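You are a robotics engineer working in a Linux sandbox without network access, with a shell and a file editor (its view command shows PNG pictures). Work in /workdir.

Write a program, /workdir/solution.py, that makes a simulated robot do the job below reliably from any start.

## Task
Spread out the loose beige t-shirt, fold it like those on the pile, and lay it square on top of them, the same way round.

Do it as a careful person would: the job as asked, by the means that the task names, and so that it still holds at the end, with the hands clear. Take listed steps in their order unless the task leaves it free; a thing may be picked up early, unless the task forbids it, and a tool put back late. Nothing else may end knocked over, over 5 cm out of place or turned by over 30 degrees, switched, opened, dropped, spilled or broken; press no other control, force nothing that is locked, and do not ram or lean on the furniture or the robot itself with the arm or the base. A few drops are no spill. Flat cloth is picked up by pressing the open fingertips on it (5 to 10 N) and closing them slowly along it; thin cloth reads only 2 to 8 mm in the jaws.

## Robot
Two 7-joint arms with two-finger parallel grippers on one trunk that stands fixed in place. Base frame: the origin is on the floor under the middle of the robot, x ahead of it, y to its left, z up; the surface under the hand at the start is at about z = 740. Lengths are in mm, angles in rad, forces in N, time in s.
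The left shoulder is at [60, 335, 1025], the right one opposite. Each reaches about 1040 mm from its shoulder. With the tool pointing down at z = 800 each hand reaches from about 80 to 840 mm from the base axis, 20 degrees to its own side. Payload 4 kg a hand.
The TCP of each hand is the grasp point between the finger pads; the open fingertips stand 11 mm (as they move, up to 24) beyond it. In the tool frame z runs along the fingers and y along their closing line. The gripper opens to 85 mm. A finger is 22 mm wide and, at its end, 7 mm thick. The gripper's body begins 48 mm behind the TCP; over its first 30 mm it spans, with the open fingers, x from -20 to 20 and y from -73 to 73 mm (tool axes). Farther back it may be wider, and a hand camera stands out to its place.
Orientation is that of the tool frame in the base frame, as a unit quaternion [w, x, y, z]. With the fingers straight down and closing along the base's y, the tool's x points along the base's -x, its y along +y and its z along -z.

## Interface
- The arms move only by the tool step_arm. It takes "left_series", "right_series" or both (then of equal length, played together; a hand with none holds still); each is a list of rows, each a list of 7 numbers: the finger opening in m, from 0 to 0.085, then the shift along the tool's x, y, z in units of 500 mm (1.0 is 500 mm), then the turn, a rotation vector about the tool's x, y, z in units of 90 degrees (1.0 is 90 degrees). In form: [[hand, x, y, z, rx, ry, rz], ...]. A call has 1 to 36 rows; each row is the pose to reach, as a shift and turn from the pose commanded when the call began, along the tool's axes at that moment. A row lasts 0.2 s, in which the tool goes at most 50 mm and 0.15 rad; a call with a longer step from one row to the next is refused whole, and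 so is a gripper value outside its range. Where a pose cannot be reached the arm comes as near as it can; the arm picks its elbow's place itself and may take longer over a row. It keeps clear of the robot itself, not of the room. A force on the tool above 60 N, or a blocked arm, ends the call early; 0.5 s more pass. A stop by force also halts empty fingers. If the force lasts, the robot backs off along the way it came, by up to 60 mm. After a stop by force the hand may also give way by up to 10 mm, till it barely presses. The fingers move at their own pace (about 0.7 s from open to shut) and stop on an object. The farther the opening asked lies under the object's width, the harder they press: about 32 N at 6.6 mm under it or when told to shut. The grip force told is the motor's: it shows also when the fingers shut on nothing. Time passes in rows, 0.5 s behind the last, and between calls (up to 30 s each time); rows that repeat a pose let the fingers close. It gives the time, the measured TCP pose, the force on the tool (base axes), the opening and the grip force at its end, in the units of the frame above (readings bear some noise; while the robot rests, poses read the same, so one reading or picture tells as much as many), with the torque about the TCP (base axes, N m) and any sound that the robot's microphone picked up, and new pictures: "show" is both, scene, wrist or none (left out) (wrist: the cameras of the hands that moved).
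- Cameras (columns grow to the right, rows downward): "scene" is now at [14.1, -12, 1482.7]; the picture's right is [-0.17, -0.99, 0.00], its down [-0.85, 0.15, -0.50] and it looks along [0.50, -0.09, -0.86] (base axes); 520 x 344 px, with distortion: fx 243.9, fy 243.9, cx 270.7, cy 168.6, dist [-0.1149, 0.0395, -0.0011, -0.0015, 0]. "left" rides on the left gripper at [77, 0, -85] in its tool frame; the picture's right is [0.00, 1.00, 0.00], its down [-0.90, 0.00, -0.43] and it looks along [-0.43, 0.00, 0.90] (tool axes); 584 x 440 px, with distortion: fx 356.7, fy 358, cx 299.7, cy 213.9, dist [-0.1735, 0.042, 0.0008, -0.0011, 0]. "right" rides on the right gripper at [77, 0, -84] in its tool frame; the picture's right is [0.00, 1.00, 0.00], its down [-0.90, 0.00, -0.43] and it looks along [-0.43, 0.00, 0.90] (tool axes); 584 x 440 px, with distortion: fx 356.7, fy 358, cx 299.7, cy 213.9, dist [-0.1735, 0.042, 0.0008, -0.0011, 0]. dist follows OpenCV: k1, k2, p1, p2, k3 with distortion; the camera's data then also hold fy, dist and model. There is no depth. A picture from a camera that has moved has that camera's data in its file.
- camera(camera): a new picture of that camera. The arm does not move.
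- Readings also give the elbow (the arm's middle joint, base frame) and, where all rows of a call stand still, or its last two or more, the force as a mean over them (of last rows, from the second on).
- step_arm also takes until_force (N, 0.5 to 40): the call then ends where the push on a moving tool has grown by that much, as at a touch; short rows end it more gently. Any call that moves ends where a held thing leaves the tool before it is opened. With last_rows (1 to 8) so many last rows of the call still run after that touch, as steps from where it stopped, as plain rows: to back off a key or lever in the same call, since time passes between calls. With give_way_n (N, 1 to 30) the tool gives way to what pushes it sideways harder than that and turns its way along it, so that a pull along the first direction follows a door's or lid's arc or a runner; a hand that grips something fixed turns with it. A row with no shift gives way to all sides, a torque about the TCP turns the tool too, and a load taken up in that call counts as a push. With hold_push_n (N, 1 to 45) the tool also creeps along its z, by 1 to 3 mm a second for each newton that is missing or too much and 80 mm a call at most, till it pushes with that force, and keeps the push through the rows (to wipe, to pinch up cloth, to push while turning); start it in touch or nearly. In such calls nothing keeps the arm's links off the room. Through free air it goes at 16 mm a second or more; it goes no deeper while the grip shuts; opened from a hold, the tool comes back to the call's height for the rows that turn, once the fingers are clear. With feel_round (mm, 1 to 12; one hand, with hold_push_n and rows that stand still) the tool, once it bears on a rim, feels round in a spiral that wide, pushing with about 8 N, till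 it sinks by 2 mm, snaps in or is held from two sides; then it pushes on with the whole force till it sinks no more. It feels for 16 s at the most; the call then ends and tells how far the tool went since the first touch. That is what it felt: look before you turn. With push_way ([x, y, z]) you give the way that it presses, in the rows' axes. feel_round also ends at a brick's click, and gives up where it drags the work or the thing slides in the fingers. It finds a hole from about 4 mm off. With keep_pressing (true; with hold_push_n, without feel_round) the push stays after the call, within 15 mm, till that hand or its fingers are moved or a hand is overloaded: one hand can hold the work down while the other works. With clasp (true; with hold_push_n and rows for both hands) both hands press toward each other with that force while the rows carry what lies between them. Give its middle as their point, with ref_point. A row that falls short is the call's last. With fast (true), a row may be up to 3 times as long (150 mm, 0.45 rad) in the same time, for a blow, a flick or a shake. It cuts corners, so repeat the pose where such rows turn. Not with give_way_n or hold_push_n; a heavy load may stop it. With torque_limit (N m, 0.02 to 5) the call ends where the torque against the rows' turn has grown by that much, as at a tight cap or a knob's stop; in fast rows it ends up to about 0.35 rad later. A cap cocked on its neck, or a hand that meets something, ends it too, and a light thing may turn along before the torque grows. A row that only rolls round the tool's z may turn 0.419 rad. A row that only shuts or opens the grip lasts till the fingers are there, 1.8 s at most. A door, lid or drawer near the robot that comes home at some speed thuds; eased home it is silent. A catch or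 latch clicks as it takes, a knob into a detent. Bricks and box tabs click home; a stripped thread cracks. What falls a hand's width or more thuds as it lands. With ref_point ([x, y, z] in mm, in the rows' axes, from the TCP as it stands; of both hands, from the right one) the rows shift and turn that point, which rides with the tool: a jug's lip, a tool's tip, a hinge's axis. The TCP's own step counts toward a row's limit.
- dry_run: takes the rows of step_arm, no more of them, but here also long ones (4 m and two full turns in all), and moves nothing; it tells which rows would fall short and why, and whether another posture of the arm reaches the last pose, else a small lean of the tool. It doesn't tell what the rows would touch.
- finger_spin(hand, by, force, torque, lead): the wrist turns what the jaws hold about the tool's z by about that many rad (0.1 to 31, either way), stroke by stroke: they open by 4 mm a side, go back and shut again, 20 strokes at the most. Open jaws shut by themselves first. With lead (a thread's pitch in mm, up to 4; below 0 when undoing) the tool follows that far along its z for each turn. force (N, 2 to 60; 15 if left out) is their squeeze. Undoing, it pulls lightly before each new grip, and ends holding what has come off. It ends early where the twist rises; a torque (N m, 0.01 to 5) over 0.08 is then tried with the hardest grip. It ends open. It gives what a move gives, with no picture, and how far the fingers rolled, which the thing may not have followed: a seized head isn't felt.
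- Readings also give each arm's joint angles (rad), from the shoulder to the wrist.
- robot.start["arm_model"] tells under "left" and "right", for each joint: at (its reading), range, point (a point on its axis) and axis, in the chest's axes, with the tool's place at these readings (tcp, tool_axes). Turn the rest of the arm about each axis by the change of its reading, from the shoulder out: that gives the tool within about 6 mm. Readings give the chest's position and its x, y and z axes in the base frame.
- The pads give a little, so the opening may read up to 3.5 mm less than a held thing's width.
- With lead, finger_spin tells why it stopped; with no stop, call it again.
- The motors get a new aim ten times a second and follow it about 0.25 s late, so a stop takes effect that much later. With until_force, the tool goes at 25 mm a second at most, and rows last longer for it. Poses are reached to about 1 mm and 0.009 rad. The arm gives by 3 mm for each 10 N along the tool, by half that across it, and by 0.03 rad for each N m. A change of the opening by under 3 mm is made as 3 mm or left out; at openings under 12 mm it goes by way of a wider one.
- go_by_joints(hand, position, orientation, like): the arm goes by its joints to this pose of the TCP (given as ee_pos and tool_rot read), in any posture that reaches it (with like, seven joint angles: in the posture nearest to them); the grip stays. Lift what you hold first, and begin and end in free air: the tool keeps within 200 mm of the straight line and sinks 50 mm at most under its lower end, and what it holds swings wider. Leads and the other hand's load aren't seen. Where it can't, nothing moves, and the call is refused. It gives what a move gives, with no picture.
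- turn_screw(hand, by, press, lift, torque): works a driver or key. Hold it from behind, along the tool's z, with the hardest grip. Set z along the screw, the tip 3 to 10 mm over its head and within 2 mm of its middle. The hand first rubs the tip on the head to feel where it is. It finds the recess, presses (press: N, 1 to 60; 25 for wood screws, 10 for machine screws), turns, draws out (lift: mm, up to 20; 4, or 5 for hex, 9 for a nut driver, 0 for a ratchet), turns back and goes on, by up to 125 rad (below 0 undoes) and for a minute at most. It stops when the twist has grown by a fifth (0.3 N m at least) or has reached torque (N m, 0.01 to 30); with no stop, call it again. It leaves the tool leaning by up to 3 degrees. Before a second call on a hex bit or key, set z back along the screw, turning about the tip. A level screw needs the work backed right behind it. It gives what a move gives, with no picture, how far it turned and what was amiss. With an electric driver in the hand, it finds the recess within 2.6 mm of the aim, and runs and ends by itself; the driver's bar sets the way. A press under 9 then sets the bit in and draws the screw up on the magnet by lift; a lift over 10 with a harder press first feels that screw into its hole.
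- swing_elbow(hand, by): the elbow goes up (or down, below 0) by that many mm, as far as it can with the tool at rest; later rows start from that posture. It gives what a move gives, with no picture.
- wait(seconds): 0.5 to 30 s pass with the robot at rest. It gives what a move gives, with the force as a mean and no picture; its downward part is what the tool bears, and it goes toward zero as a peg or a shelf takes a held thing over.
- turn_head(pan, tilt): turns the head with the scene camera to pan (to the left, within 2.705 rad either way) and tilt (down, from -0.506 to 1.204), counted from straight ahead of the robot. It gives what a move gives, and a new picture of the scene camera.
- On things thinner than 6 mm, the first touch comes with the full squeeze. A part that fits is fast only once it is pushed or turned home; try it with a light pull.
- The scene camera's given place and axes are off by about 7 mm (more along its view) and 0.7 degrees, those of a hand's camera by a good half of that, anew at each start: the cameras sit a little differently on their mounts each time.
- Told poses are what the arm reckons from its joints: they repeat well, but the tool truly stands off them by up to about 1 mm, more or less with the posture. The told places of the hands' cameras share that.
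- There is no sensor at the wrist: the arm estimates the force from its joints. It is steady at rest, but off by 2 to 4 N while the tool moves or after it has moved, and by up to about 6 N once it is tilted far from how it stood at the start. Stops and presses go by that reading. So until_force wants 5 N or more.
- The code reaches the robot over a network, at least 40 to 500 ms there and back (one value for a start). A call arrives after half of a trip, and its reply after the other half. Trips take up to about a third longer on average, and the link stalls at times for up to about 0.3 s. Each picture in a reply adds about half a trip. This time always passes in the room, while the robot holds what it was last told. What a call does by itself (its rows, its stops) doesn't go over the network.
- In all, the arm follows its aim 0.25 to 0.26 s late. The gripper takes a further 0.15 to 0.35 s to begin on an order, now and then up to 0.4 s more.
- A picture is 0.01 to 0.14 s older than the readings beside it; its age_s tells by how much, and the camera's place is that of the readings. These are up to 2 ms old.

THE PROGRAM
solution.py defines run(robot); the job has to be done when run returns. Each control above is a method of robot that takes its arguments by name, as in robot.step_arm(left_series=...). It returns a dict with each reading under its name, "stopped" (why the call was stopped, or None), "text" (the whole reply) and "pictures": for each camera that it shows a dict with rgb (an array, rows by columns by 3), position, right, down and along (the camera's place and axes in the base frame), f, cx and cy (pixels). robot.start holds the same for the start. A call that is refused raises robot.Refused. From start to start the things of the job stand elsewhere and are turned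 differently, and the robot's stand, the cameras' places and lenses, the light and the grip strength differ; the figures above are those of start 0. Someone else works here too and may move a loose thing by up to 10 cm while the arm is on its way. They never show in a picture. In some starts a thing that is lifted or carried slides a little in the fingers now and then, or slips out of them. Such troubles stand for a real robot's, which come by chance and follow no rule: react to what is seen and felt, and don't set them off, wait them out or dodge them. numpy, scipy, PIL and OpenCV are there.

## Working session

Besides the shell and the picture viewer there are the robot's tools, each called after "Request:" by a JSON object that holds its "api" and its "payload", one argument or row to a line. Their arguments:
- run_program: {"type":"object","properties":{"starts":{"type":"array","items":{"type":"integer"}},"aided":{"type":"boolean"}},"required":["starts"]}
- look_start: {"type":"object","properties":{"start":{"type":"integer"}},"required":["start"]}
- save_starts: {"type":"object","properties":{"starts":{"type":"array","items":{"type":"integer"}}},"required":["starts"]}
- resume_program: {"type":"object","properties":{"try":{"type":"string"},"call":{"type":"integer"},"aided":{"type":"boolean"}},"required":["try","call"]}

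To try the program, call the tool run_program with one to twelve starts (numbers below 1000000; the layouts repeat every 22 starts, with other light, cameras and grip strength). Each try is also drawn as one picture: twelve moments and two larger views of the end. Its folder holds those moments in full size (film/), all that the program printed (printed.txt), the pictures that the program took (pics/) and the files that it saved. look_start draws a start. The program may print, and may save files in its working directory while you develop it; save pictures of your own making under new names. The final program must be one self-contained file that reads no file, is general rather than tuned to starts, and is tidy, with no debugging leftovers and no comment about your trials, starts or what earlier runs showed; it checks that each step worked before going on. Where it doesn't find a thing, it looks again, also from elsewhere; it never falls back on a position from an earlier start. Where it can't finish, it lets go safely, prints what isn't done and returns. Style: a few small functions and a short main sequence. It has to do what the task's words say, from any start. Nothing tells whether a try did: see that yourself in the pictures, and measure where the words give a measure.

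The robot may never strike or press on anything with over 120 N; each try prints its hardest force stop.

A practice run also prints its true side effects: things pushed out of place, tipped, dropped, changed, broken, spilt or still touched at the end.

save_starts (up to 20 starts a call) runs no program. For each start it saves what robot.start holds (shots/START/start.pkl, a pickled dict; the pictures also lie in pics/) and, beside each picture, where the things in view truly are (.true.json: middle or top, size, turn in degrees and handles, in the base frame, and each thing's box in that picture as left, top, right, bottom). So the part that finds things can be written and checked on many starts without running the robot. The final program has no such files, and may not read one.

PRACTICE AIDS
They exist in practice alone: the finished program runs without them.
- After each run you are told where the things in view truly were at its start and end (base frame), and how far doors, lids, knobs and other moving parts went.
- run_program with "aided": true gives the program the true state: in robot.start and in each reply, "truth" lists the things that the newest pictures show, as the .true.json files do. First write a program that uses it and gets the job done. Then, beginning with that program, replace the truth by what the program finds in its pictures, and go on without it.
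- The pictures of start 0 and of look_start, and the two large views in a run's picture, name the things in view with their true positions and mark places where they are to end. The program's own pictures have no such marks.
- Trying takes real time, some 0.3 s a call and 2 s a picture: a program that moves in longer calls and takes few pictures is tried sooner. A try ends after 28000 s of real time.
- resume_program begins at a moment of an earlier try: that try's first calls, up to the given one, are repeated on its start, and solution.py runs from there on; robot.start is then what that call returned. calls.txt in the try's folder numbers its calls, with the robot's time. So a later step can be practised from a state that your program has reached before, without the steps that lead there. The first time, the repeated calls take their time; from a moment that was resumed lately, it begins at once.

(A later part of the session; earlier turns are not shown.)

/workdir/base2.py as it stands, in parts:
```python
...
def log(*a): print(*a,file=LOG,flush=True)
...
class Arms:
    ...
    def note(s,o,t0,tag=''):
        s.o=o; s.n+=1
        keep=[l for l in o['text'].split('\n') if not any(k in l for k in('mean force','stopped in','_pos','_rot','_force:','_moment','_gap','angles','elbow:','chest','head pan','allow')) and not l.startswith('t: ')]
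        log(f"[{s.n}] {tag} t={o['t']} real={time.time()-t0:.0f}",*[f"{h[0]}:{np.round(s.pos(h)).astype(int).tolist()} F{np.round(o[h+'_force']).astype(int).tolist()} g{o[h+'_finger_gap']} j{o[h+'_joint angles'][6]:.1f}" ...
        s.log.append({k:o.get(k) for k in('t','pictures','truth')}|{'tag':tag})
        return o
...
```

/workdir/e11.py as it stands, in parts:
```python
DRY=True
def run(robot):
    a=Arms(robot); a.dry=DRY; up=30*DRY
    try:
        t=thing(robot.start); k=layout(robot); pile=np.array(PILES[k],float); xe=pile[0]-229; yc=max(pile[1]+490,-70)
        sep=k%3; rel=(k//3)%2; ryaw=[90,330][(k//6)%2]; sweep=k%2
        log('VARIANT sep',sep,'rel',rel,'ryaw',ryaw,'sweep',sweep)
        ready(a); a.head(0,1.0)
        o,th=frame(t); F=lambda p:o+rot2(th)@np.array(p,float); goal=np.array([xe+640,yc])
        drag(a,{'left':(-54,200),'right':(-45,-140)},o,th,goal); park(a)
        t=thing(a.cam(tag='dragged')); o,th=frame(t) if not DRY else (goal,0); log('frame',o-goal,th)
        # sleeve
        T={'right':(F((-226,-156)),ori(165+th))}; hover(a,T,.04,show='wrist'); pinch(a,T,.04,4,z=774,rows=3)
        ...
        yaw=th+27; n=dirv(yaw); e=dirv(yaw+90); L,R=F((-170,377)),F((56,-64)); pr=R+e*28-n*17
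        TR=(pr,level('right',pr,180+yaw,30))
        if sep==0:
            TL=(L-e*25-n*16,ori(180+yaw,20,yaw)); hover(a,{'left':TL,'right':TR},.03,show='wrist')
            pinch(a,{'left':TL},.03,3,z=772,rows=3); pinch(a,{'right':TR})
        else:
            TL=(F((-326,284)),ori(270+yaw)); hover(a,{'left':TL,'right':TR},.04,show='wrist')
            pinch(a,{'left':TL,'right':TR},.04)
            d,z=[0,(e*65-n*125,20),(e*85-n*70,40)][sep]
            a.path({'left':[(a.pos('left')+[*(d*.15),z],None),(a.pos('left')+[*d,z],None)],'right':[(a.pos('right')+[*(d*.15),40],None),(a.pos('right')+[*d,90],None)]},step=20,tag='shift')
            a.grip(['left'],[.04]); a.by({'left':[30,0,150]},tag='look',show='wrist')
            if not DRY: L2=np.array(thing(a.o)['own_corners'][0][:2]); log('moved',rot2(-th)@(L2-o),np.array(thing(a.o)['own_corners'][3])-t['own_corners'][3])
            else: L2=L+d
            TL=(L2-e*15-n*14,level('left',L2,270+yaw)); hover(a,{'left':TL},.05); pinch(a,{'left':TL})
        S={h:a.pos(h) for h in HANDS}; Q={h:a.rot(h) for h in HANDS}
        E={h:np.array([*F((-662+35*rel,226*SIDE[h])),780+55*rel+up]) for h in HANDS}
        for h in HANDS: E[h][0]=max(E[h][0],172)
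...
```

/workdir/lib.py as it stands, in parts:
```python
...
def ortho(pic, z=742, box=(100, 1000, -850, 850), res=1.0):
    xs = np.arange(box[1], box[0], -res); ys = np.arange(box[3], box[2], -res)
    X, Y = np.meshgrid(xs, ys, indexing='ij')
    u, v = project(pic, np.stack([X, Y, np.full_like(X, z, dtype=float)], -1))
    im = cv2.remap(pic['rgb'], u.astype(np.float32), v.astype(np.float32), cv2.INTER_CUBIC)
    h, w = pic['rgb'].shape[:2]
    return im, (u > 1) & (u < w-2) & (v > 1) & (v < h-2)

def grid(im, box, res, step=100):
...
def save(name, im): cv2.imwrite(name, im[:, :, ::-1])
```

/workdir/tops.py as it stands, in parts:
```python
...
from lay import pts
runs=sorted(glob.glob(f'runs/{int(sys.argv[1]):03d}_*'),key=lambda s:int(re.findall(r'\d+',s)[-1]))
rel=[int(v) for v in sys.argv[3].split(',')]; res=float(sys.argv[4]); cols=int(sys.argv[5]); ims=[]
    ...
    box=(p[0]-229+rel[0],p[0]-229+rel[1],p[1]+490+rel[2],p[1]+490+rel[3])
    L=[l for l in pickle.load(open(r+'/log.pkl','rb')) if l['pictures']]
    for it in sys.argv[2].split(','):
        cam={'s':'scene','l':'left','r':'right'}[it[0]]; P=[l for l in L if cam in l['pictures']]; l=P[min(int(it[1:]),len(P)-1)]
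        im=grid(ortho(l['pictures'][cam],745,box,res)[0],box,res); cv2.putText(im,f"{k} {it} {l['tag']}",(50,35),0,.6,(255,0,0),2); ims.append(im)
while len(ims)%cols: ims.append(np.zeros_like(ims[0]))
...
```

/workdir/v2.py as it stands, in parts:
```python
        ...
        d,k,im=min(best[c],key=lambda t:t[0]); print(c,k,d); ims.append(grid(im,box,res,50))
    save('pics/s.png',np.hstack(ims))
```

```bash
cd /workdir; for k in 0 9 2 11; do echo == $k; grep -i "reach\|ABORT\|stopped" runs/015_start$k/log.txt | cut -c1-400; done; grep -v truth runs/015_start0/log.txt | sed -e 's/F\[[^]]*\]//g' -e 's/real=[0-9]*//' | cut -c1-120 | sed -n '9,80p'
```

```text
== 0
== 9
== 2
== 11
[30] peel t=77.7 real=2 l:[579, 307, 829] F[0, 0, 0] g35.3 j-2.1 r:[763, -106, 925] F[1, 1, 1] g0.0 j-0.1 stopped in row 3 (left hand): the held thing left the tool; the commanded pose is now the measured one
ABORT peel
[8] away t=31.0  l:[561, 481, 1120]  g40.0 j0.1 r:[560, -480, 1122]  g40.0 j0.2 
frame [0. 0.] 0
[10] over t=33.8  l:[561, 481, 1120]  g40.0 j0.1 r:[653, -225, 845]  g40.0 j-0.6 
[11] down t=35.7  l:[562, 481, 1119]  g40.0 j0.1 r:[653, -226, 804]  g40.0 j-0.6 
[12] press t=37.0  l:[562, 481, 1119]  g40.0 j0.1 r:[653, -226, 804]  g40.0 j-0.6 
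[13] pinch t=38.5  l:[562, 481, 1119]  g40.0 j0.1 r:[653, -226, 804]  g0.0 j-0.6 
[14] flip t=41.4  l:[562, 481, 1119]  g40.0 j0.1 r:[729, -426, 802]  g0.0 j0.9 
[15] grip t=43.0  l:[562, 481, 1119]  g40.0 j0.1 r:[729, -426, 802]  g40.0 j0.9 
[16] away t=46.5  l:[562, 481, 1119]  g40.0 j0.1 r:[562, -479, 1121]  g40.0 j0.1 
frame [0. 0.] 0
[18] over t=50.9  l:[705, 275, 847]  g30.0 j-1.0 r:[904, -120, 846]  g30.0 j0.1 
[19] down t=52.9  l:[705, 276, 802]  g30.0 j-1.1 r:[904, -120, 846]  g30.0 j0.1 
[20] press t=54.2  l:[705, 276, 803]  g30.0 j-1.1 r:[904, -120, 846]  g30.0 j0.1 
[21] pinch t=55.7  l:[705, 276, 803]  g0.0 j-1.1 r:[904, -120, 846]  g30.0 j0.1 
[22] down t=57.4  l:[705, 276, 803]  g0.0 j-1.1 r:[904, -118, 801]  g50.0 j0.1 
[23] press t=59.0  l:[705, 276, 803]  g0.0 j-1.1 r:[904, -118, 802]  g50.0 j0.1 
[24] pinch t=60.7  l:[705, 276, 803]  g0.0 j-1.1 r:[904, -118, 802]  g0.0 j0.1 
[25] peel t=63.0  l:[634, 251, 853]  g0.0 j-1.2 r:[803, -160, 886]  g0.0 j0.0 
[26] unfold t=68.5  l:[219, 153, 808]  g0.0 j-1.4 r:[218, -294, 810]  g0.0 j-1.9 
[27] grip t=70.3  l:[219, 154, 808]  g50.0 j-1.4 r:[218, -294, 810]  g50.3 j-1.9 
[28] away t=74.1  l:[450, 400, 1050]  g50.0 j0.1 r:[449, -399, 1050]  g50.3 j-0.4 
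[29] away t=76.8  l:[559, 481, 1121]  g50.0 j0.2 r:[560, -481, 1121]  g50.3 j0.2 
[31] over t=81.0  l:[815, 99, 846]  g40.0 j-0.7 r:[815, -240, 843]  g40.3 j-0.3 
[32] down t=83.7  l:[816, 99, 801]  g40.0 j-0.7 r:[815, -240, 801]  g40.3 j-0.4 
[33] press t=85.2  l:[816, 99, 801]  g40.0 j-0.7 r:[815, -240, 801]  g40.3 j-0.4 
[34] drag t=86.3  l:[844, 99, 801]  g40.0 j-0.7 r:[843, -239, 801]  g40.3 j-0.3 
[35] away t=89.9  l:[559, 480, 1121]  g40.0 j0.2 r:[557, -480, 1118]  g40.3 j0.3 
frame [0. 0.] 0
[37] near t=94.7  l:[560, 479, 1121]  g40.0 j0.2 r:[295, 63, 899]  g40.3 j-1.2 
[38] over t=98.0  l:[859, 64, 846]  g50.0 j-0.6 r:[292, 64, 845]  g50.3 j-1.3 
[39] down t=99.8  l:[859, 64, 801]  g50.0 j-0.7 r:[293, 63, 801]  g50.3 j-1.3 
[40] press t=101.3  l:[859, 64, 801]  g50.0 j-0.7 r:[293, 63, 801]  g50.3 j-1.3 
[41] pinch t=103.0  l:[859, 64, 801]  g0.0 j-0.7 r:[293, 63, 801]  g0.0 j-1.3 
[42] fold t=108.7  l:[859, 65, 808]  g0.0 j-0.6 r:[293, 64, 805]  g0.0 j-1.3 
[43] grip t=110.2  l:[859, 65, 808]  g24.8 j-0.6 r:[293, 63, 805]  g24.8 j-1.3 
[44] up t=112.1  l:[859, 64, 897]  g24.8 j-0.6 r:[293, 64, 894]  g24.8 j-1.3 
[45] away t=116.9  l:[859, 64, 897]  g24.8 j-0.6 r:[559, -478, 1122]  g24.8 j0.3 
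[46] away t=121.2  l:[559, 478, 1121]  g24.8 j0.2 r:[560, -478, 1122]  g24.8 j0.3 
[48] near t=126.3  l:[290, -202, 901]  g24.8 j-1.4 r:[560, -478, 1122]  g24.8 j0.3 
[49] over t=130.0  l:[291, -205, 845]  g50.0 j-1.4 r:[857, -205, 844]  g50.0 j-0.3 
[50] down t=132.5  l:[293, -204, 802]  g50.0 j-1.4 r:[859, -203, 801]  g50.0 j-0.4 
[51] press t=134.1  l:[293, -204, 802]  g50.0 j-1.4 r:[859, -203, 801]  g50.0 j-0.4 
[52] pinch t=135.8  l:[293, -204, 802]  g0.0 j-1.4 r:[859, -203, 801]  g0.0 j-0.3 
[53] fold t=143.4  l:[294, -203, 805]  g0.0 j-1.0 r:[859, -203, 808]  g0.0 j-0.3 
[54] grip t=144.7  l:[294, -202, 806]  g24.8 j-1.0 r:[858, -203, 808]  g24.8 j-0.3 
[55] up t=146.6  l:[293, -203, 894]  g24.8 j-1.0 r:[858, -203, 899]  g24.8 j-0.3 
[56] away t=151.9  l:[560, 478, 1123]  g24.8 j0.5 r:[858, -203, 898]  g24.8 j-0.3 
[57] away t=155.8  l:[560, 478, 1123]  g24.8 j0.5 r:[560, -480, 1119]  g24.8 j0.3 
[59] over t=160.2  l:[560, 49, 843]  g50.0 j2.0 r:[559, -175, 846]  g50.0 j-1.7 
[60] down t=161.9  l:[560, 48, 801]  g50.0 j2.1 r:[559, -175, 846]  g50.0 j-1.7 
[61] press t=163.4  l:[560, 48, 801]  g50.0 j2.1 r:[559, -175, 846]  g50.0 j-1.7 
[62] pinch t=165.2  l:[560, 48, 801]  g0.0 j2.1 r:[559, -175, 846]  g50.0 j-1.7 
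[63] down t=167.1  l:[560, 48, 801]  g0.0 j2.1 r:[560, -175, 801]  g50.0 j-1.7 
[64] press t=168.7  l:[560, 48, 801]  g0.0 j2.1 r:[560, -175, 801]  g50.0 j-1.7 
[65] pinch t=170.6  l:[560, 48, 801]  g0.0 j2.1 r:[560, -175, 801]  g0.0 j-1.7 
[66] lift t=174.1  l:[661, 46, 1200]  g0.0 j1.3 r:[660, -174, 1200]  g0.0 j-1.8 
[67] carry t=180.6  l:[661, -477, 1175]  g0.0 j1.4 r:[660, -698, 1176]  g0.0 j-1.0 
[68] lay t=187.8  l:[288, -477, 841]  g0.0 j0.8 r:[288, -696, 842]  g0.0 j-0.4 
[69] grip t=189.3  l:[288, -477, 841]  g24.8 j0.8 r:[288, -696, 842]  g24.8 j-0.4 
[70] up t=191.4  l:[289, -478, 941]  g24.8 j0.7 r:[288, -697, 941]  g24.8 j-0.4 
[71] away t=197.9  l:[559, 479, 1122]  g24.8 j0.6 r:[288, -697, 941]  g24.8 j-0.4 
[72] away t=201.5  l:[559, 479, 1121]  g24.8 j0.6 r:[559, -479, 1121]  g24.8 j0.2 
[74] look t=204.5  l:[559, 479, 1121]  g24.8 j0.6 r:[349, -593, 1130]  g24.8 j0.7 
```

```bash
cd /workdir && sed -i 's/^DRY=True/DRY=False/; s/yc=max(pile\[1\]+490,-70)/yc=pile[1]+487/; s/(e\*85-n\*70,40)/(e*62-n*90,45)/' e11.py && cat base2.py e11.py > solution.py
```

```text
(no output)
```

Request:
{"api": "run_program", "payload": {
  "starts": [0,1,2,3,4,5,6,7,8,9,10,11],
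  "aided": true
}}

```text
start 0: the program ran to its end; ended at 192 s after 66 calls; force stops 0; side effects: crew tee is still touched; picture: runs/016_start0/film.png
truly, at the start (base frame, mm): beige t-shirt middle [467.0, -50.0, 745.0], its own corners (two of the hem, then the upper outer ends) [[486.0, 284.0, 748.0], [712.0, -157.0, 742.0], [431.0, -213.0, 752.0], [531.0, 272.0, 741.0]], the middle of its top edge [656.0, -93.0, 742.0], 54% lying open; folded beige t-shirt middle [469.0, -594.0, 769.0], turned -89.0 degrees; folded beige t-shirt middle [486.0, -589.0, 749.0], turned -91.0 degrees; blue laundry tote middle [745.0, 450.0, 782.0], turned 0.0 degrees
truly, at the end (base frame, mm): beige t-shirt middle [604.0, -135.0, 754.0], its own corners (two of the hem, then the upper outer ends) [[253.0, -104.0, 742.0], [289.0, -255.0, 742.0], [790.0, -99.0, 750.0], [792.0, -189.0, 741.0]], the middle of its top edge [884.0, -102.0, 742.0], 47% lying open; folded beige t-shirt middle [486.0, -589.0, 749.0], turned -91.0 degrees; folded beige t-shirt middle [469.0, -594.0, 769.0], turned -89.0 degrees

start 1: the program ran to its end; ended at 217 s after 79 calls; force stops 0; side effects: none; picture: runs/016_start1/film.png
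truly, at the start (base frame, mm): beige t-shirt middle [452.0, 79.0, 745.0], its own corners (two of the hem, then the upper outer ends) [[456.0, 414.0, 748.0], [702.0, -18.0, 742.0], [423.0, -85.0, 752.0], [502.0, 403.0, 741.0]], the middle of its top edge [643.0, 45.0, 742.0], 54% lying open; blue laundry tote middle [695.0, 600.0, 782.0], turned 0.0 degrees; folded beige t-shirt middle [419.0, -444.0, 769.0], turned -89.0 degrees; folded beige t-shirt middle [436.0, -439.0, 749.0], turned -91.0 degrees
truly, at the end (base frame, mm): beige t-shirt middle [401.0, -453.0, 788.0], its own corners (two of the hem, then the upper outer ends) [[494.0, -262.0, 742.0], [496.0, -585.0, 744.0], [536.0, -533.0, 783.0], [492.0, -418.0, 795.0]], the middle of its top edge [580.0, -437.0, 781.0], 35% lying open; folded beige t-shirt middle [418.0, -444.0, 769.0], turned -89.0 degrees; blue laundry tote middle [695.0, 600.0, 782.0], turned 0.0 degrees; folded beige t-shirt middle [436.0, -439.0, 749.0], turned -91.0 degrees

start 2: the program ran to its end; ended at 249 s after 78 calls; force stops 0; side effects: none; picture: runs/016_start2/film.png
truly, at the start (base frame, mm): beige t-shirt middle [466.0, 31.0, 745.0], its own corners (two of the hem, then the upper outer ends) [[445.0, 365.0, 748.0], [722.0, -46.0, 742.0], [449.0, -135.0, 752.0], [491.0, 358.0, 741.0]], the middle of its top edge [658.0, 11.0, 742.0], 54% lying open; folded beige t-shirt middle [419.0, -494.0, 769.0], turned -89.0 degrees
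truly, at the end (base frame, mm): beige t-shirt middle [393.0, -500.0, 791.0], its own corners (two of the hem, then the upper outer ends) [[509.0, -395.0, 786.0], [522.0, -606.0, 792.0], [478.0, -519.0, 784.0], [500.0, -476.0, 787.0]], the middle of its top edge [572.0, -499.0, 781.0], 32% lying open; folded beige t-shirt middle [419.0, -494.0, 769.0], turned -89.0 degrees; blue laundry tote middle [695.0, 550.0, 782.0], turned 0.0 degrees; folded beige t-shirt middle [436.0, -489.0, 749.0], turned -91.0 degrees

start 3: the program ran to its end; ended at 205 s after 75 calls; force stops 0; side effects: none; picture: runs/016_start3/film.png
truly, at the start (base frame, mm): beige t-shirt middle [502.0, 20.0, 745.0], its own corners (two of the hem, then the upper outer ends) [[522.0, 354.0, 748.0], [747.0, -88.0, 742.0], [465.0, -143.0, 752.0], [567.0, 342.0, 741.0]], the middle of its top edge [691.0, -23.0, 742.0], 54% lying open; folded beige t-shirt middle [469.0, -494.0, 769.0], turned -89.0 degrees; folded beige t-shirt middle [486.0, -489.0, 749.0], turned -91.0 degrees
truly, at the end (base frame, mm): beige t-shirt middle [450.0, -493.0, 791.0], its own corners (two of the hem, then the upper outer ends) [[578.0, -335.0, 774.0], [522.0, -656.0, 741.0], [582.0, -550.0, 781.0], [576.0, -392.0, 785.0]], the middle of its top edge [629.0, -468.0, 781.0], 31% lying open; folded beige t-shirt middle [469.0, -494.0, 769.0], turned -89.0 degrees; folded beige t-shirt middle [486.0, -489.0, 749.0], turned -91.0 degrees; blue laundry tote middle [745.0, 550.0, 782.0], turned 0.0 degrees

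start 4: the program ran to its end; ended at 224 s after 78 calls; force stops 0; side effects: none; picture: runs/016_start4/film.png
truly, at the start (base frame, mm): beige t-shirt middle [511.0, 1.0, 745.0], its own corners (two of the hem, then the upper outer ends) [[524.0, 335.0, 748.0], [759.0, -102.0, 742.0], [478.0, -163.0, 752.0], [570.0, 324.0, 741.0]], the middle of its top edge [701.0, -38.0, 742.0], 54% lying open; folded beige t-shirt middle [419.0, -494.0, 769.0], turned -89.0 degrees; folded beige t-shirt middle [436.0, -489.0, 749.0], turned -91.0 degrees
truly, at the end (base frame, mm): beige t-shirt middle [401.0, -501.0, 791.0], its own corners (two of the hem, then the upper outer ends) [[490.0, -331.0, 771.0], [467.0, -638.0, 767.0], [526.0, -594.0, 780.0], [505.0, -511.0, 792.0]], the middle of its top edge [582.0, -479.0, 781.0], 33% lying open; folded beige t-shirt middle [419.0, -494.0, 769.0], turned -89.0 degrees; blue laundry tote middle [695.0, 550.0, 782.0], turned 0.0 degrees; folded beige t-shirt middle [436.0, -489.0, 749.0], turned -91.0 degrees

start 5: the program ran to its end; ended at 221 s after 79 calls; force stops 0; side effects: none; picture: runs/016_start5/film.png
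truly, at the start (base frame, mm): beige t-shirt middle [422.0, 51.0, 745.0], its own corners (two of the hem, then the upper outer ends) [[431.0, 385.0, 748.0], [670.0, -50.0, 742.0], [390.0, -114.0, 752.0], [477.0, 374.0, 741.0]], the middle of its top edge [612.0, 13.0, 742.0], 54% lying open
truly, at the end (base frame, mm): beige t-shirt middle [399.0, -508.0, 787.0], its own corners (two of the hem, then the upper outer ends) [[518.0, -366.0, 797.0], [500.0, -633.0, 752.0], [534.0, -612.0, 780.0], [504.0, -479.0, 793.0]], the middle of its top edge [578.0, -484.0, 781.0], 34% lying open; folded beige t-shirt middle [418.0, -494.0, 769.0], turned -89.0 degrees; blue laundry tote middle [695.0, 550.0, 782.0], turned 0.0 degrees; folded beige t-shirt middle [436.0, -489.0, 749.0], turned -91.0 degrees

start 6: the program ran to its end; ended at 214 s after 74 calls; force stops 0; side effects: none; picture: runs/016_start6/film.png
truly, at the start (base frame, mm): beige t-shirt middle [465.0, 42.0, 745.0], its own corners (two of the hem, then the upper outer ends) [[479.0, 376.0, 748.0], [712.0, -62.0, 742.0], [432.0, -122.0, 752.0], [524.0, 364.0, 741.0]], the middle of its top edge [655.0, 2.0, 742.0], 54% lying open; folded beige t-shirt middle [419.0, -494.0, 769.0], turned -89.0 degrees; folded beige t-shirt middle [436.0, -489.0, 749.0], turned -91.0 degrees
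truly, at the end (base frame, mm): beige t-shirt middle [410.0, -516.0, 792.0], its own corners (two of the hem, then the upper outer ends) [[500.0, -367.0, 791.0], [456.0, -645.0, 777.0], [533.0, -550.0, 783.0], [507.0, -479.0, 791.0]], the middle of its top edge [598.0, -533.0, 782.0], 32% lying open; folded beige t-shirt middle [418.0, -494.0, 769.0], turned -89.0 degrees; blue laundry tote middle [695.0, 550.0, 782.0], turned 0.0 degrees; folded beige t-shirt middle [436.0, -489.0, 749.0], turned -91.0 degrees

start 7: the program ran to its end; ended at 231 s after 79 calls; force stops 0; side effects: none; picture: runs/016_start7/film.png
truly, at the start (base frame, mm): beige t-shirt middle [485.0, 54.0, 745.0], its own corners (two of the hem, then the upper outer ends) [[532.0, 385.0, 748.0], [721.0, -74.0, 742.0], [436.0, -106.0, 752.0], [576.0, 369.0, 741.0]], the middle of its top edge [670.0, -5.0, 742.0], 54% lying open; folded beige t-shirt middle [419.0, -494.0, 769.0], turned -89.0 degrees; folded beige t-shirt middle [436.0, -489.0, 749.0], turned -91.0 degrees
truly, at the end (base frame, mm): beige t-shirt middle [401.0, -491.0, 786.0], its own corners (two of the hem, then the upper outer ends) [[495.0, -327.0, 761.0], [493.0, -636.0, 771.0], [535.0, -597.0, 788.0], [519.0, -351.0, 776.0]], the middle of its top edge [586.0, -493.0, 781.0], 36% lying open; blue laundry tote middle [695.0, 550.0, 782.0], turned 0.0 degrees

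start 8: the program ran to its end; ended at 100 s after 34 calls; force stops 0; side effects: none; picture: runs/016_start8/film.png
truly, at the start (base frame, mm): beige t-shirt middle [439.0, 9.0, 745.0], its own corners (two of the hem, then the upper outer ends) [[472.0, 342.0, 748.0], [680.0, -109.0, 742.0], [396.0, -152.0, 752.0], [517.0, 327.0, 741.0]], the middle of its top edge [626.0, -42.0, 742.0], 54% lying open; folded beige t-shirt middle [419.0, -494.0, 769.0], turned -89.0 degrees; folded beige t-shirt middle [436.0, -489.0, 749.0], turned -91.0 degrees
truly, at the end (base frame, mm): beige t-shirt middle [500.0, -24.0, 746.0], its own corners (two of the hem, then the upper outer ends) [[329.0, 314.0, 749.0], [233.0, -94.0, 769.0], [596.0, -355.0, 758.0], [639.0, 295.0, 741.0]], the middle of its top edge [774.0, -60.0, 742.0], 77% lying open; folded beige t-shirt middle [419.0, -494.0, 769.0], turned -89.0 degrees; blue laundry tote middle [695.0, 550.0, 782.0], turned 0.0 degrees; folded beige t-shirt middle [436.0, -489.0, 749.0], turned -91.0 degrees

start 9: the program ran to its end; ended at 142 s after 54 calls; force stops 0; side effects: crew tee is still touched; picture: runs/016_start9/film.png
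truly, at the start (base frame, mm): beige t-shirt middle [461.0, 156.0, 745.0], its own corners (two of the hem, then the upper outer ends) [[478.0, 490.0, 748.0], [707.0, 50.0, 742.0], [426.0, -7.0, 752.0], [523.0, 478.0, 741.0]], the middle of its top edge [650.0, 114.0, 742.0], 54% lying open; blue laundry tote middle [695.0, 650.0, 782.0], turned 0.0 degrees; folded beige t-shirt middle [419.0, -394.0, 769.0], turned -89.0 degrees; folded beige t-shirt middle [436.0, -389.0, 749.0], turned -91.0 degrees
truly, at the end (base frame, mm): beige t-shirt middle [555.0, 39.0, 748.0], its own corners (two of the hem, then the upper outer ends) [[257.0, 200.0, 742.0], [302.0, -118.0, 757.0], [756.0, -207.0, 742.0], [743.0, 22.0, 750.0]], the middle of its top edge [842.0, 79.0, 742.0], 64% lying open; folded beige t-shirt middle [436.0, -389.0, 749.0], turned -91.0 degrees; folded beige t-shirt middle [419.0, -394.0, 769.0], turned -89.0 degrees

start 10: the program ran to its end; ended at 219 s after 78 calls; force stops 0; side effects: none; picture: runs/016_start10/film.png
truly, at the start (base frame, mm): beige t-shirt middle [464.0, 48.0, 745.0], its own corners (two of the hem, then the upper outer ends) [[535.0, 375.0, 748.0], [689.0, -97.0, 742.0], [402.0, -107.0, 752.0], [578.0, 355.0, 741.0]], the middle of its top edge [644.0, -24.0, 742.0], 54% lying open; folded beige t-shirt middle [419.0, -494.0, 769.0], turned -89.0 degrees; folded beige t-shirt middle [436.0, -489.0, 749.0], turned -91.0 degrees; blue laundry tote middle [695.0, 550.0, 782.0], turned 0.0 degrees
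truly, at the end (base frame, mm): beige t-shirt middle [405.0, -501.0, 787.0], its own corners (two of the hem, then the upper outer ends) [[504.0, -345.0, 744.0], [498.0, -656.0, 742.0], [558.0, -583.0, 785.0], [502.0, -411.0, 784.0]], the middle of its top edge [580.0, -497.0, 781.0], 35% lying open; folded beige t-shirt middle [418.0, -494.0, 769.0], turned -89.0 degrees; blue laundry tote middle [695.0, 550.0, 782.0], turned 0.0 degrees; folded beige t-shirt middle [436.0, -489.0, 749.0], turned -91.0 degrees

start 11: the program ran to its end; ended at 171 s after 60 calls; force stops 0; side effects: crew tee is still touched; picture: runs/016_start11/film.png
truly, at the start (base frame, mm): beige t-shirt middle [466.0, -101.0, 745.0], its own corners (two of the hem, then the upper outer ends) [[487.0, 233.0, 748.0], [711.0, -210.0, 742.0], [429.0, -264.0, 752.0], [532.0, 220.0, 741.0]], the middle of its top edge [655.0, -145.0, 742.0], 54% lying open; folded beige t-shirt middle [469.0, -594.0, 769.0], turned -89.0 degrees; folded beige t-shirt middle [486.0, -589.0, 749.0], turned -91.0 degrees
truly, at the end (base frame, mm): beige t-shirt middle [598.0, -130.0, 748.0], its own corners (two of the hem, then the upper outer ends) [[234.0, -58.0, 729.0], [271.0, -236.0, 741.0], [792.0, -78.0, 751.0], [774.0, -160.0, 756.0]], the middle of its top edge [892.0, -99.0, 742.0], 51% lying open; folded beige t-shirt middle [486.0, -589.0, 749.0], turned -91.0 degrees; folded beige t-shirt middle [469.0, -594.0, 769.0], turned -89.0 degrees
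```

```bash
cd /workdir; cat > tg.py <<'EOF'
# tg.py RUN tag[:cam[:n]] box res cols [starts] ; box relative to (xe, pile_y+490), or with prefix p relative to the pile's middle
import sys,glob,re
from lib import *
PILES=[[469, -594], [419, -444], [419, -494], [469, -494], [419, -494], [419, -494], [419, -494], [419, -494], [419, -494], [419, -394], [419, -494], [469, -594], [419, -494], [419, -544], [419, -544], [419, -394], [419, -494], [419, -494], [469, -594], [419, -494], [419, -544], [419, -494]]
runs=sorted(glob.glob(f'runs/{int(sys.argv[1]):03d}_*'),key=lambda s:int(re.findall(r'\d+',s)[-1]))
onp=sys.argv[3][0]=='p'; raw=sys.argv[3]=='raw'
rel=None if raw else [int(v) for v in sys.argv[3].lstrip('p').split(',')]; res=float(sys.argv[4]); cols=int(sys.argv[5]); ims=[]
only=[int(v) for v in sys.argv[6].split(',')] if len(sys.argv)>6 else None
for r in runs:
    k=int(r.split('start')[-1])
    if only and k not in only: continue
    p=PILES[k%22]; c=p if onp else (p[0]-229,p[1]+490)
    L=[l for l in pickle.load(open(r+'/log.pkl','rb')) if l['pictures']]
    for it in sys.argv[2].split(','):
        tag,cam,n=(it.split(':')+['scene','0'][len(it.split(':'))-1:])
        P=[l for l in L if cam in l['pictures'] and l['tag']==tag]
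        if len(P)<=max(int(n),0): continue
        pic=P[int(n)]['pictures'][cam]
        if raw: im=cv2.resize(pic['rgb'],None,fx=1/res,fy=1/res,interpolation=cv2.INTER_AREA)
        else:
            box=(c[0]+rel[0],c[0]+rel[1],c[1]+rel[2],c[1]+rel[3]); im=grid(ortho(pic,792 if onp else 745,box,res)[0],box,res)
            if onp: cv2.rectangle(im,(int((rel[3]-143)/res),int((rel[1]-186)/res)),(int((rel[3]+143)/res),int((rel[1]+186)/res)),(0,255,0))
        cv2.putText(im,f"{k} {it}",(45,32),0,.55,(255,0,0),2); ims.append(im)
H=max(i.shape[0] for i in ims); W=max(i.shape[1] for i in ims); ims=[np.pad(i,((0,H-i.shape[0]),(0,W-i.shape[1]),(0,0))) for i in ims]
while len(ims)%cols: ims.append(np.zeros_like(ims[0]))
save('pics/s.png',np.vstack([np.hstack(ims[i:i+cols]) for i in range(0,len(ims),cols)]))
EOF
for k in 0 1 2 3 4 5 6 7 8 9 10 11; do echo "$k $(grep -h "VARIANT\|moved" runs/016_start$k/log.txt | tr '\n' ' ') $(grep 'truth unfolded\|truth spread' runs/016_start$k/log.txt | awk '{print $(NF-1)}' | tr '\n' ' ')"; grep -i "reach\|ABORT\|stopped" runs/016_start$k/log.txt | cut -c1-300; done; python tg.py 16 unfolded -120,730,-420,480 2.4 4
```

```text
0 VARIANT sep 0 rel 0 ryaw 90 sweep 0  0.87 0.95 
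[66] lift t=192.2 real=26 l:[565, 1, 833] F[0, 0, 0] g0.0 j1.5 r:[568, -221, 832] F[-1, 0, -3] g5.9 j-2.1 stopped in row 3 (left hand): the held thing left the tool; the commanded pose is now the measured one
ABORT lift
1 VARIANT sep 1 rel 0 ryaw 90 sweep 1 moved [-308.70504051  338.32890838] [0. 0. 0.]  0.92 0.95 
2 VARIANT sep 2 rel 0 ryaw 90 sweep 0 moved [-288.96420752  352.58443291] [0. 0. 0.]  0.91 0.94 
3 VARIANT sep 0 rel 1 ryaw 90 sweep 1  0.93 0.96 
4 VARIANT sep 1 rel 1 ryaw 90 sweep 0 moved [-313.69863842  344.78003037] [0. 0. 0.]  0.93 0.92 
5 VARIANT sep 2 rel 1 ryaw 90 sweep 1 moved [-289.58123885  348.32858873] [0. 0. 0.]  0.93 0.96 
6 VARIANT sep 0 rel 0 ryaw 330 sweep 0  0.91 0.95 
7 VARIANT sep 1 rel 0 ryaw 330 sweep 1 moved [-313.79609551  343.42784094] [0. 0. 0.]  0.89 0.96 
8 VARIANT sep 2 rel 0 ryaw 330 sweep 0 moved [-285.43202186  343.4725194 ] [0. 0. 0.]  0.77 
9 VARIANT sep 0 rel 1 ryaw 330 sweep 1  0.89 0.9 
[54] fold t=141.9 real=21 l:[228, -51, 790] F[0, -3, 1] g0.0 j-1.5 r:[799, -19, 809] F[-2, 0, 0] g4.9 j-1.1 stopped in row 3 (left hand): the held thing left the tool; the commanded pose is now the measured one
ABORT fold
10 VARIANT sep 1 rel 1 ryaw 330 sweep 0 moved [-313.55594186  343.15963514] [0. 0. 0.]  0.9 0.94 
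11 VARIANT sep 2 rel 1 ryaw 330 sweep 1 moved [-284.8187815   349.52511934] [0. 0. 0.]  0.92 0.95 
[60] up t=170.6 real=8 l:[286, -279, 769] F[2, 1, 1] g24.8 j-1.4 r:[857, -249, 770] F[1, 0, 3] g24.8 j-0.8 stopped in row 1 (left hand): the arm was blocked (arm near the other arm); the commanded pose is now the measured one stops so far: 1
ABORT up
```

View /workdir/pics/s.png

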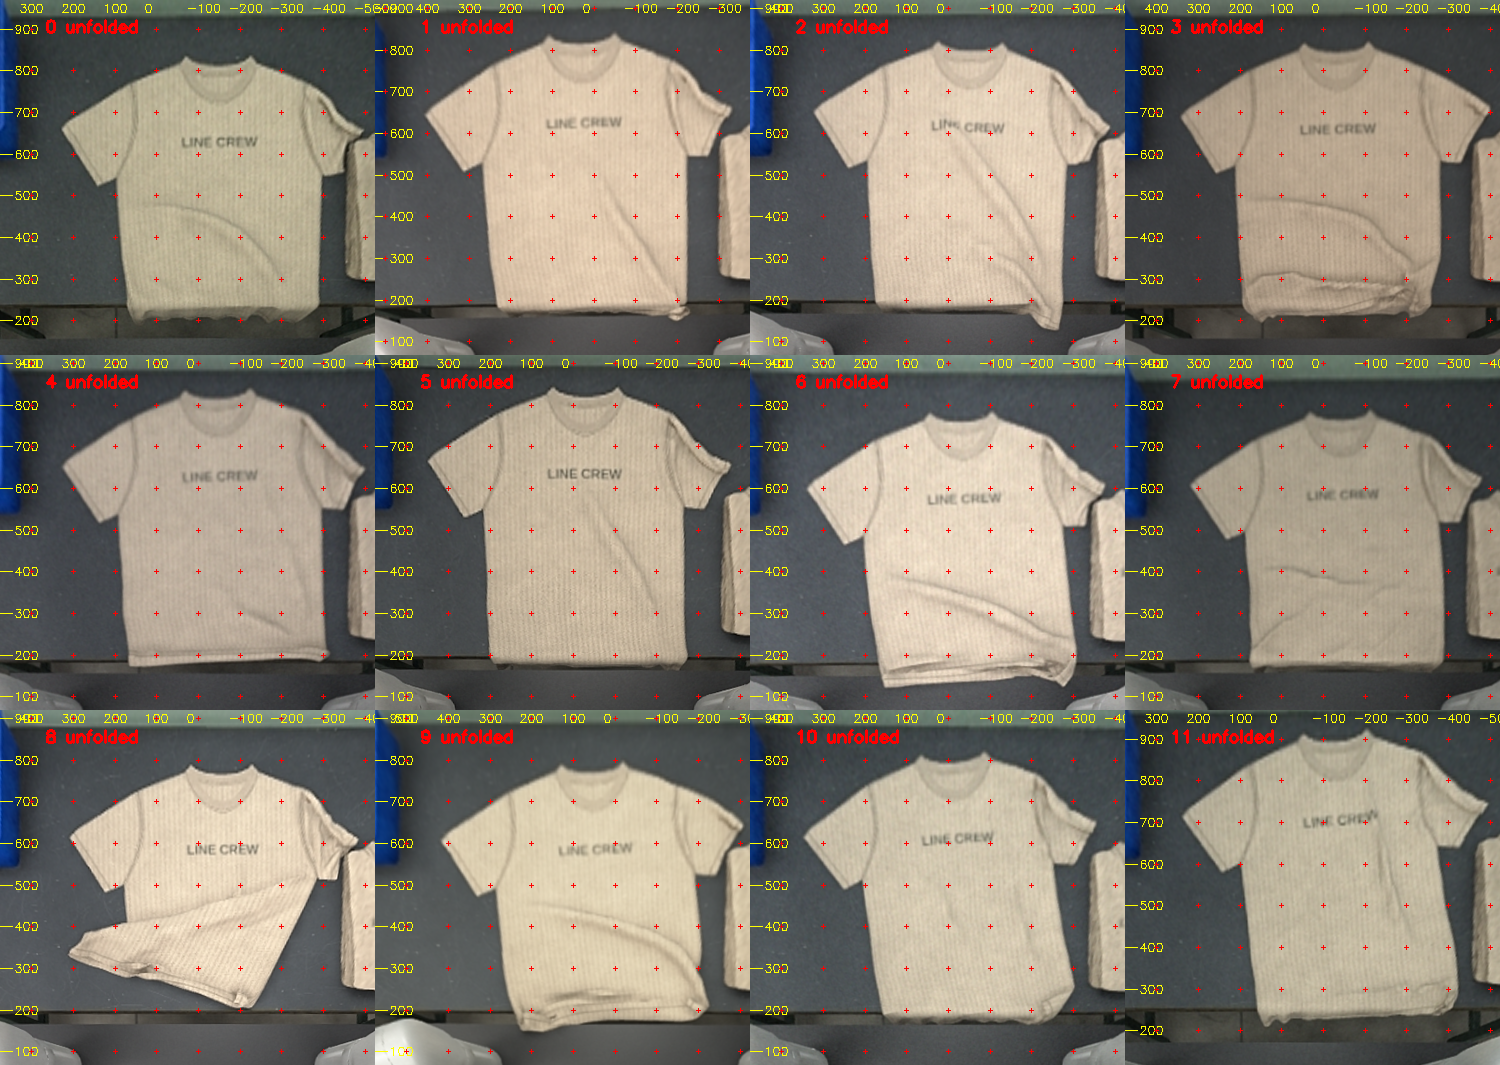

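```bash
cd /workdir && python tg.py 16 spread,folded:scene:0,folded:scene:1 -40,720,-390,400 3.1 6 1,2,3,4,5,6,7,10 && cp pics/s.png pics/a.png && python tg.py 16 look:right:-1 p-260,250,-240,240 1.35 4 1,2,3,4,5,6,7,10
```

```text
(no output)
```

View /workdir/pics/a.png

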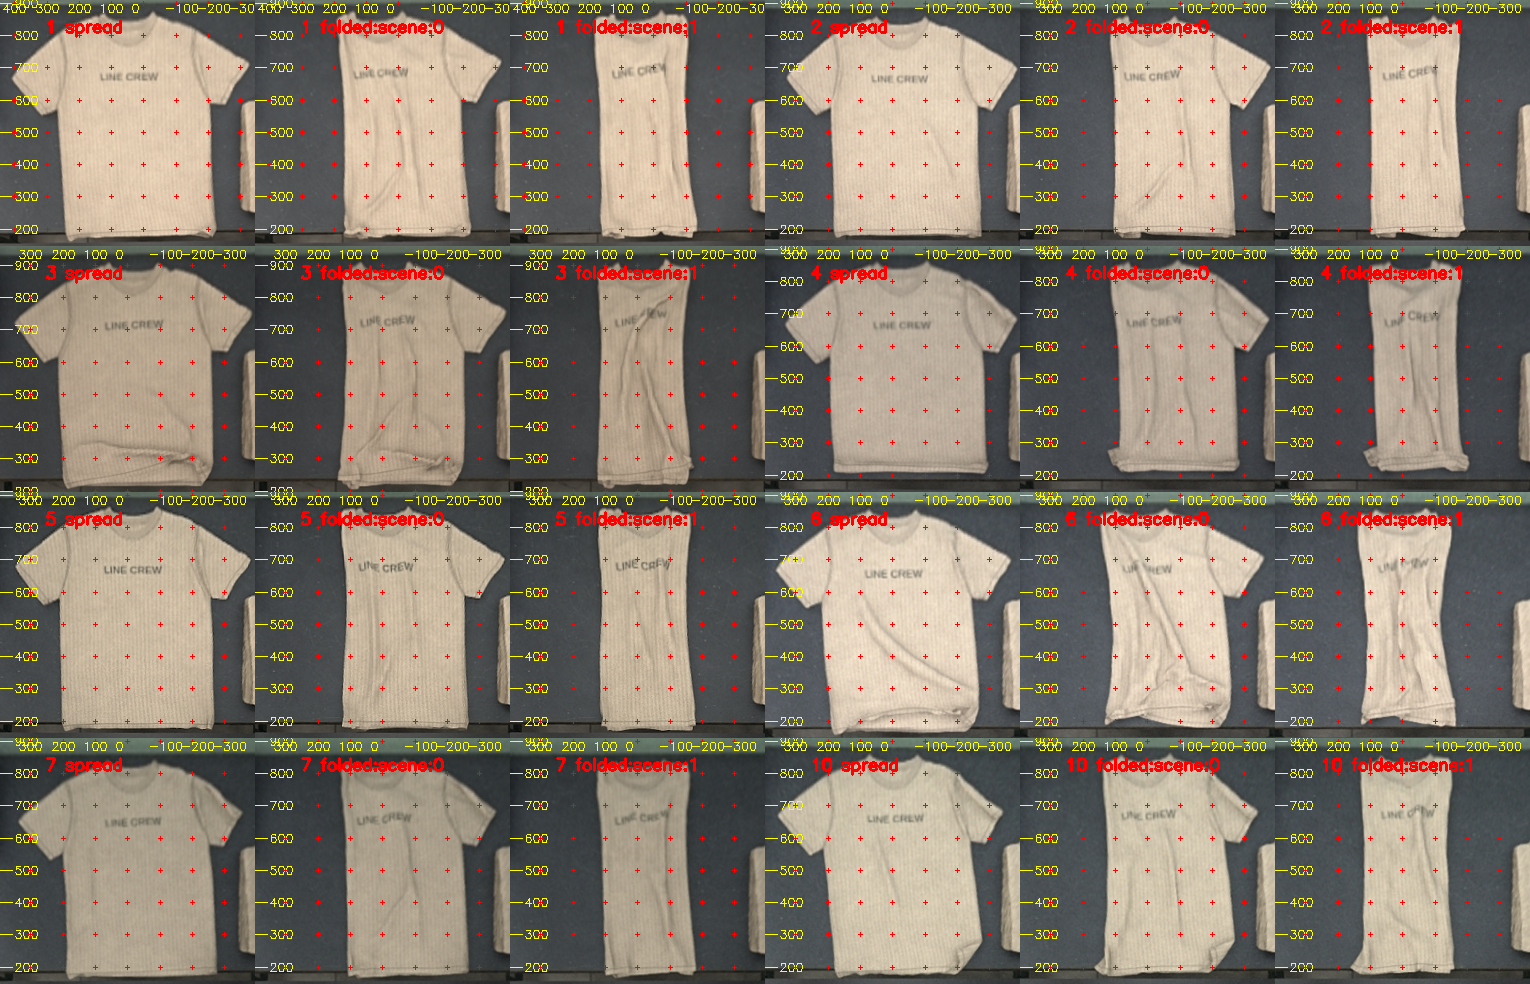

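View /workdir/pics/s.png

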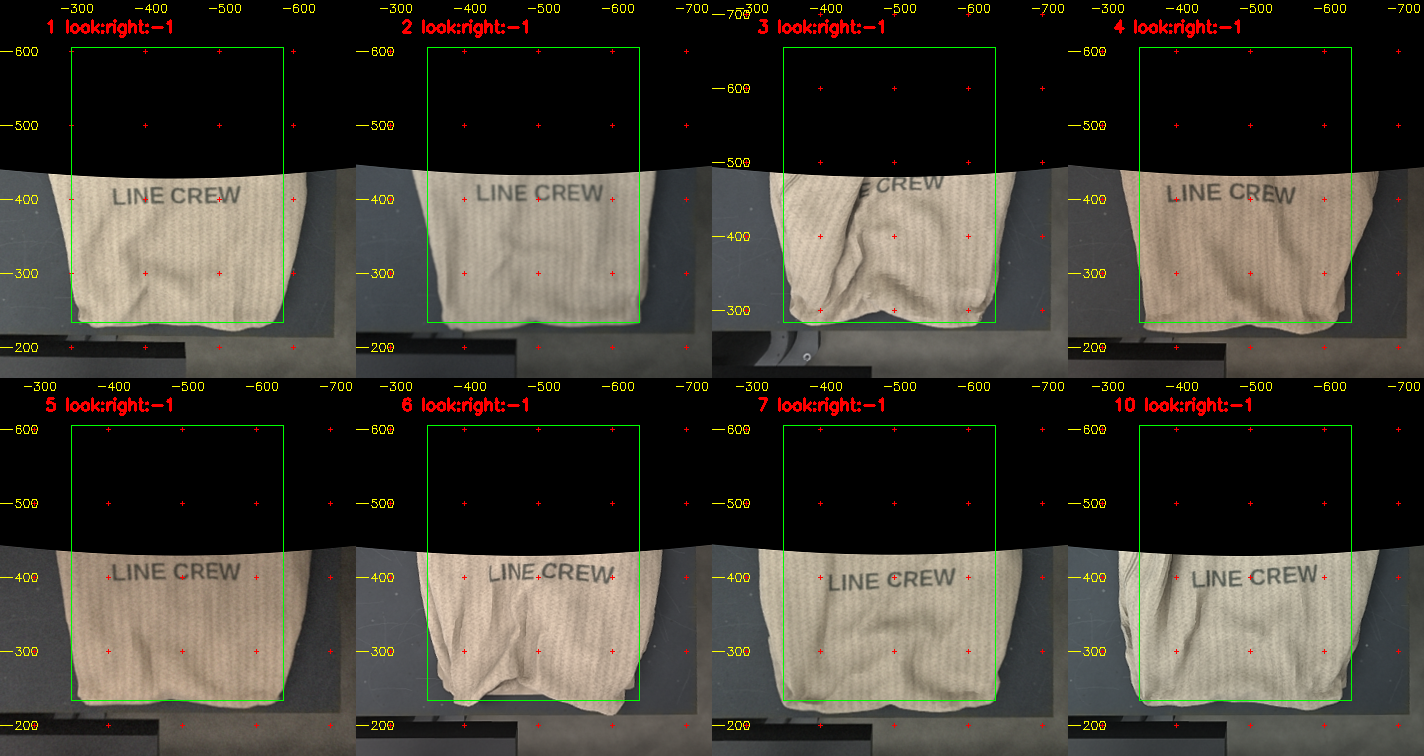

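```bash
cd /workdir && python tg.py 16 end p-260,260,-260,280 1.45 4 1,2,3,4,5,6,7,10 && cp pics/s.png pics/a.png && python tg.py 16 lift,carry raw 1 3 1,2,5
```

```text
(no output)
```

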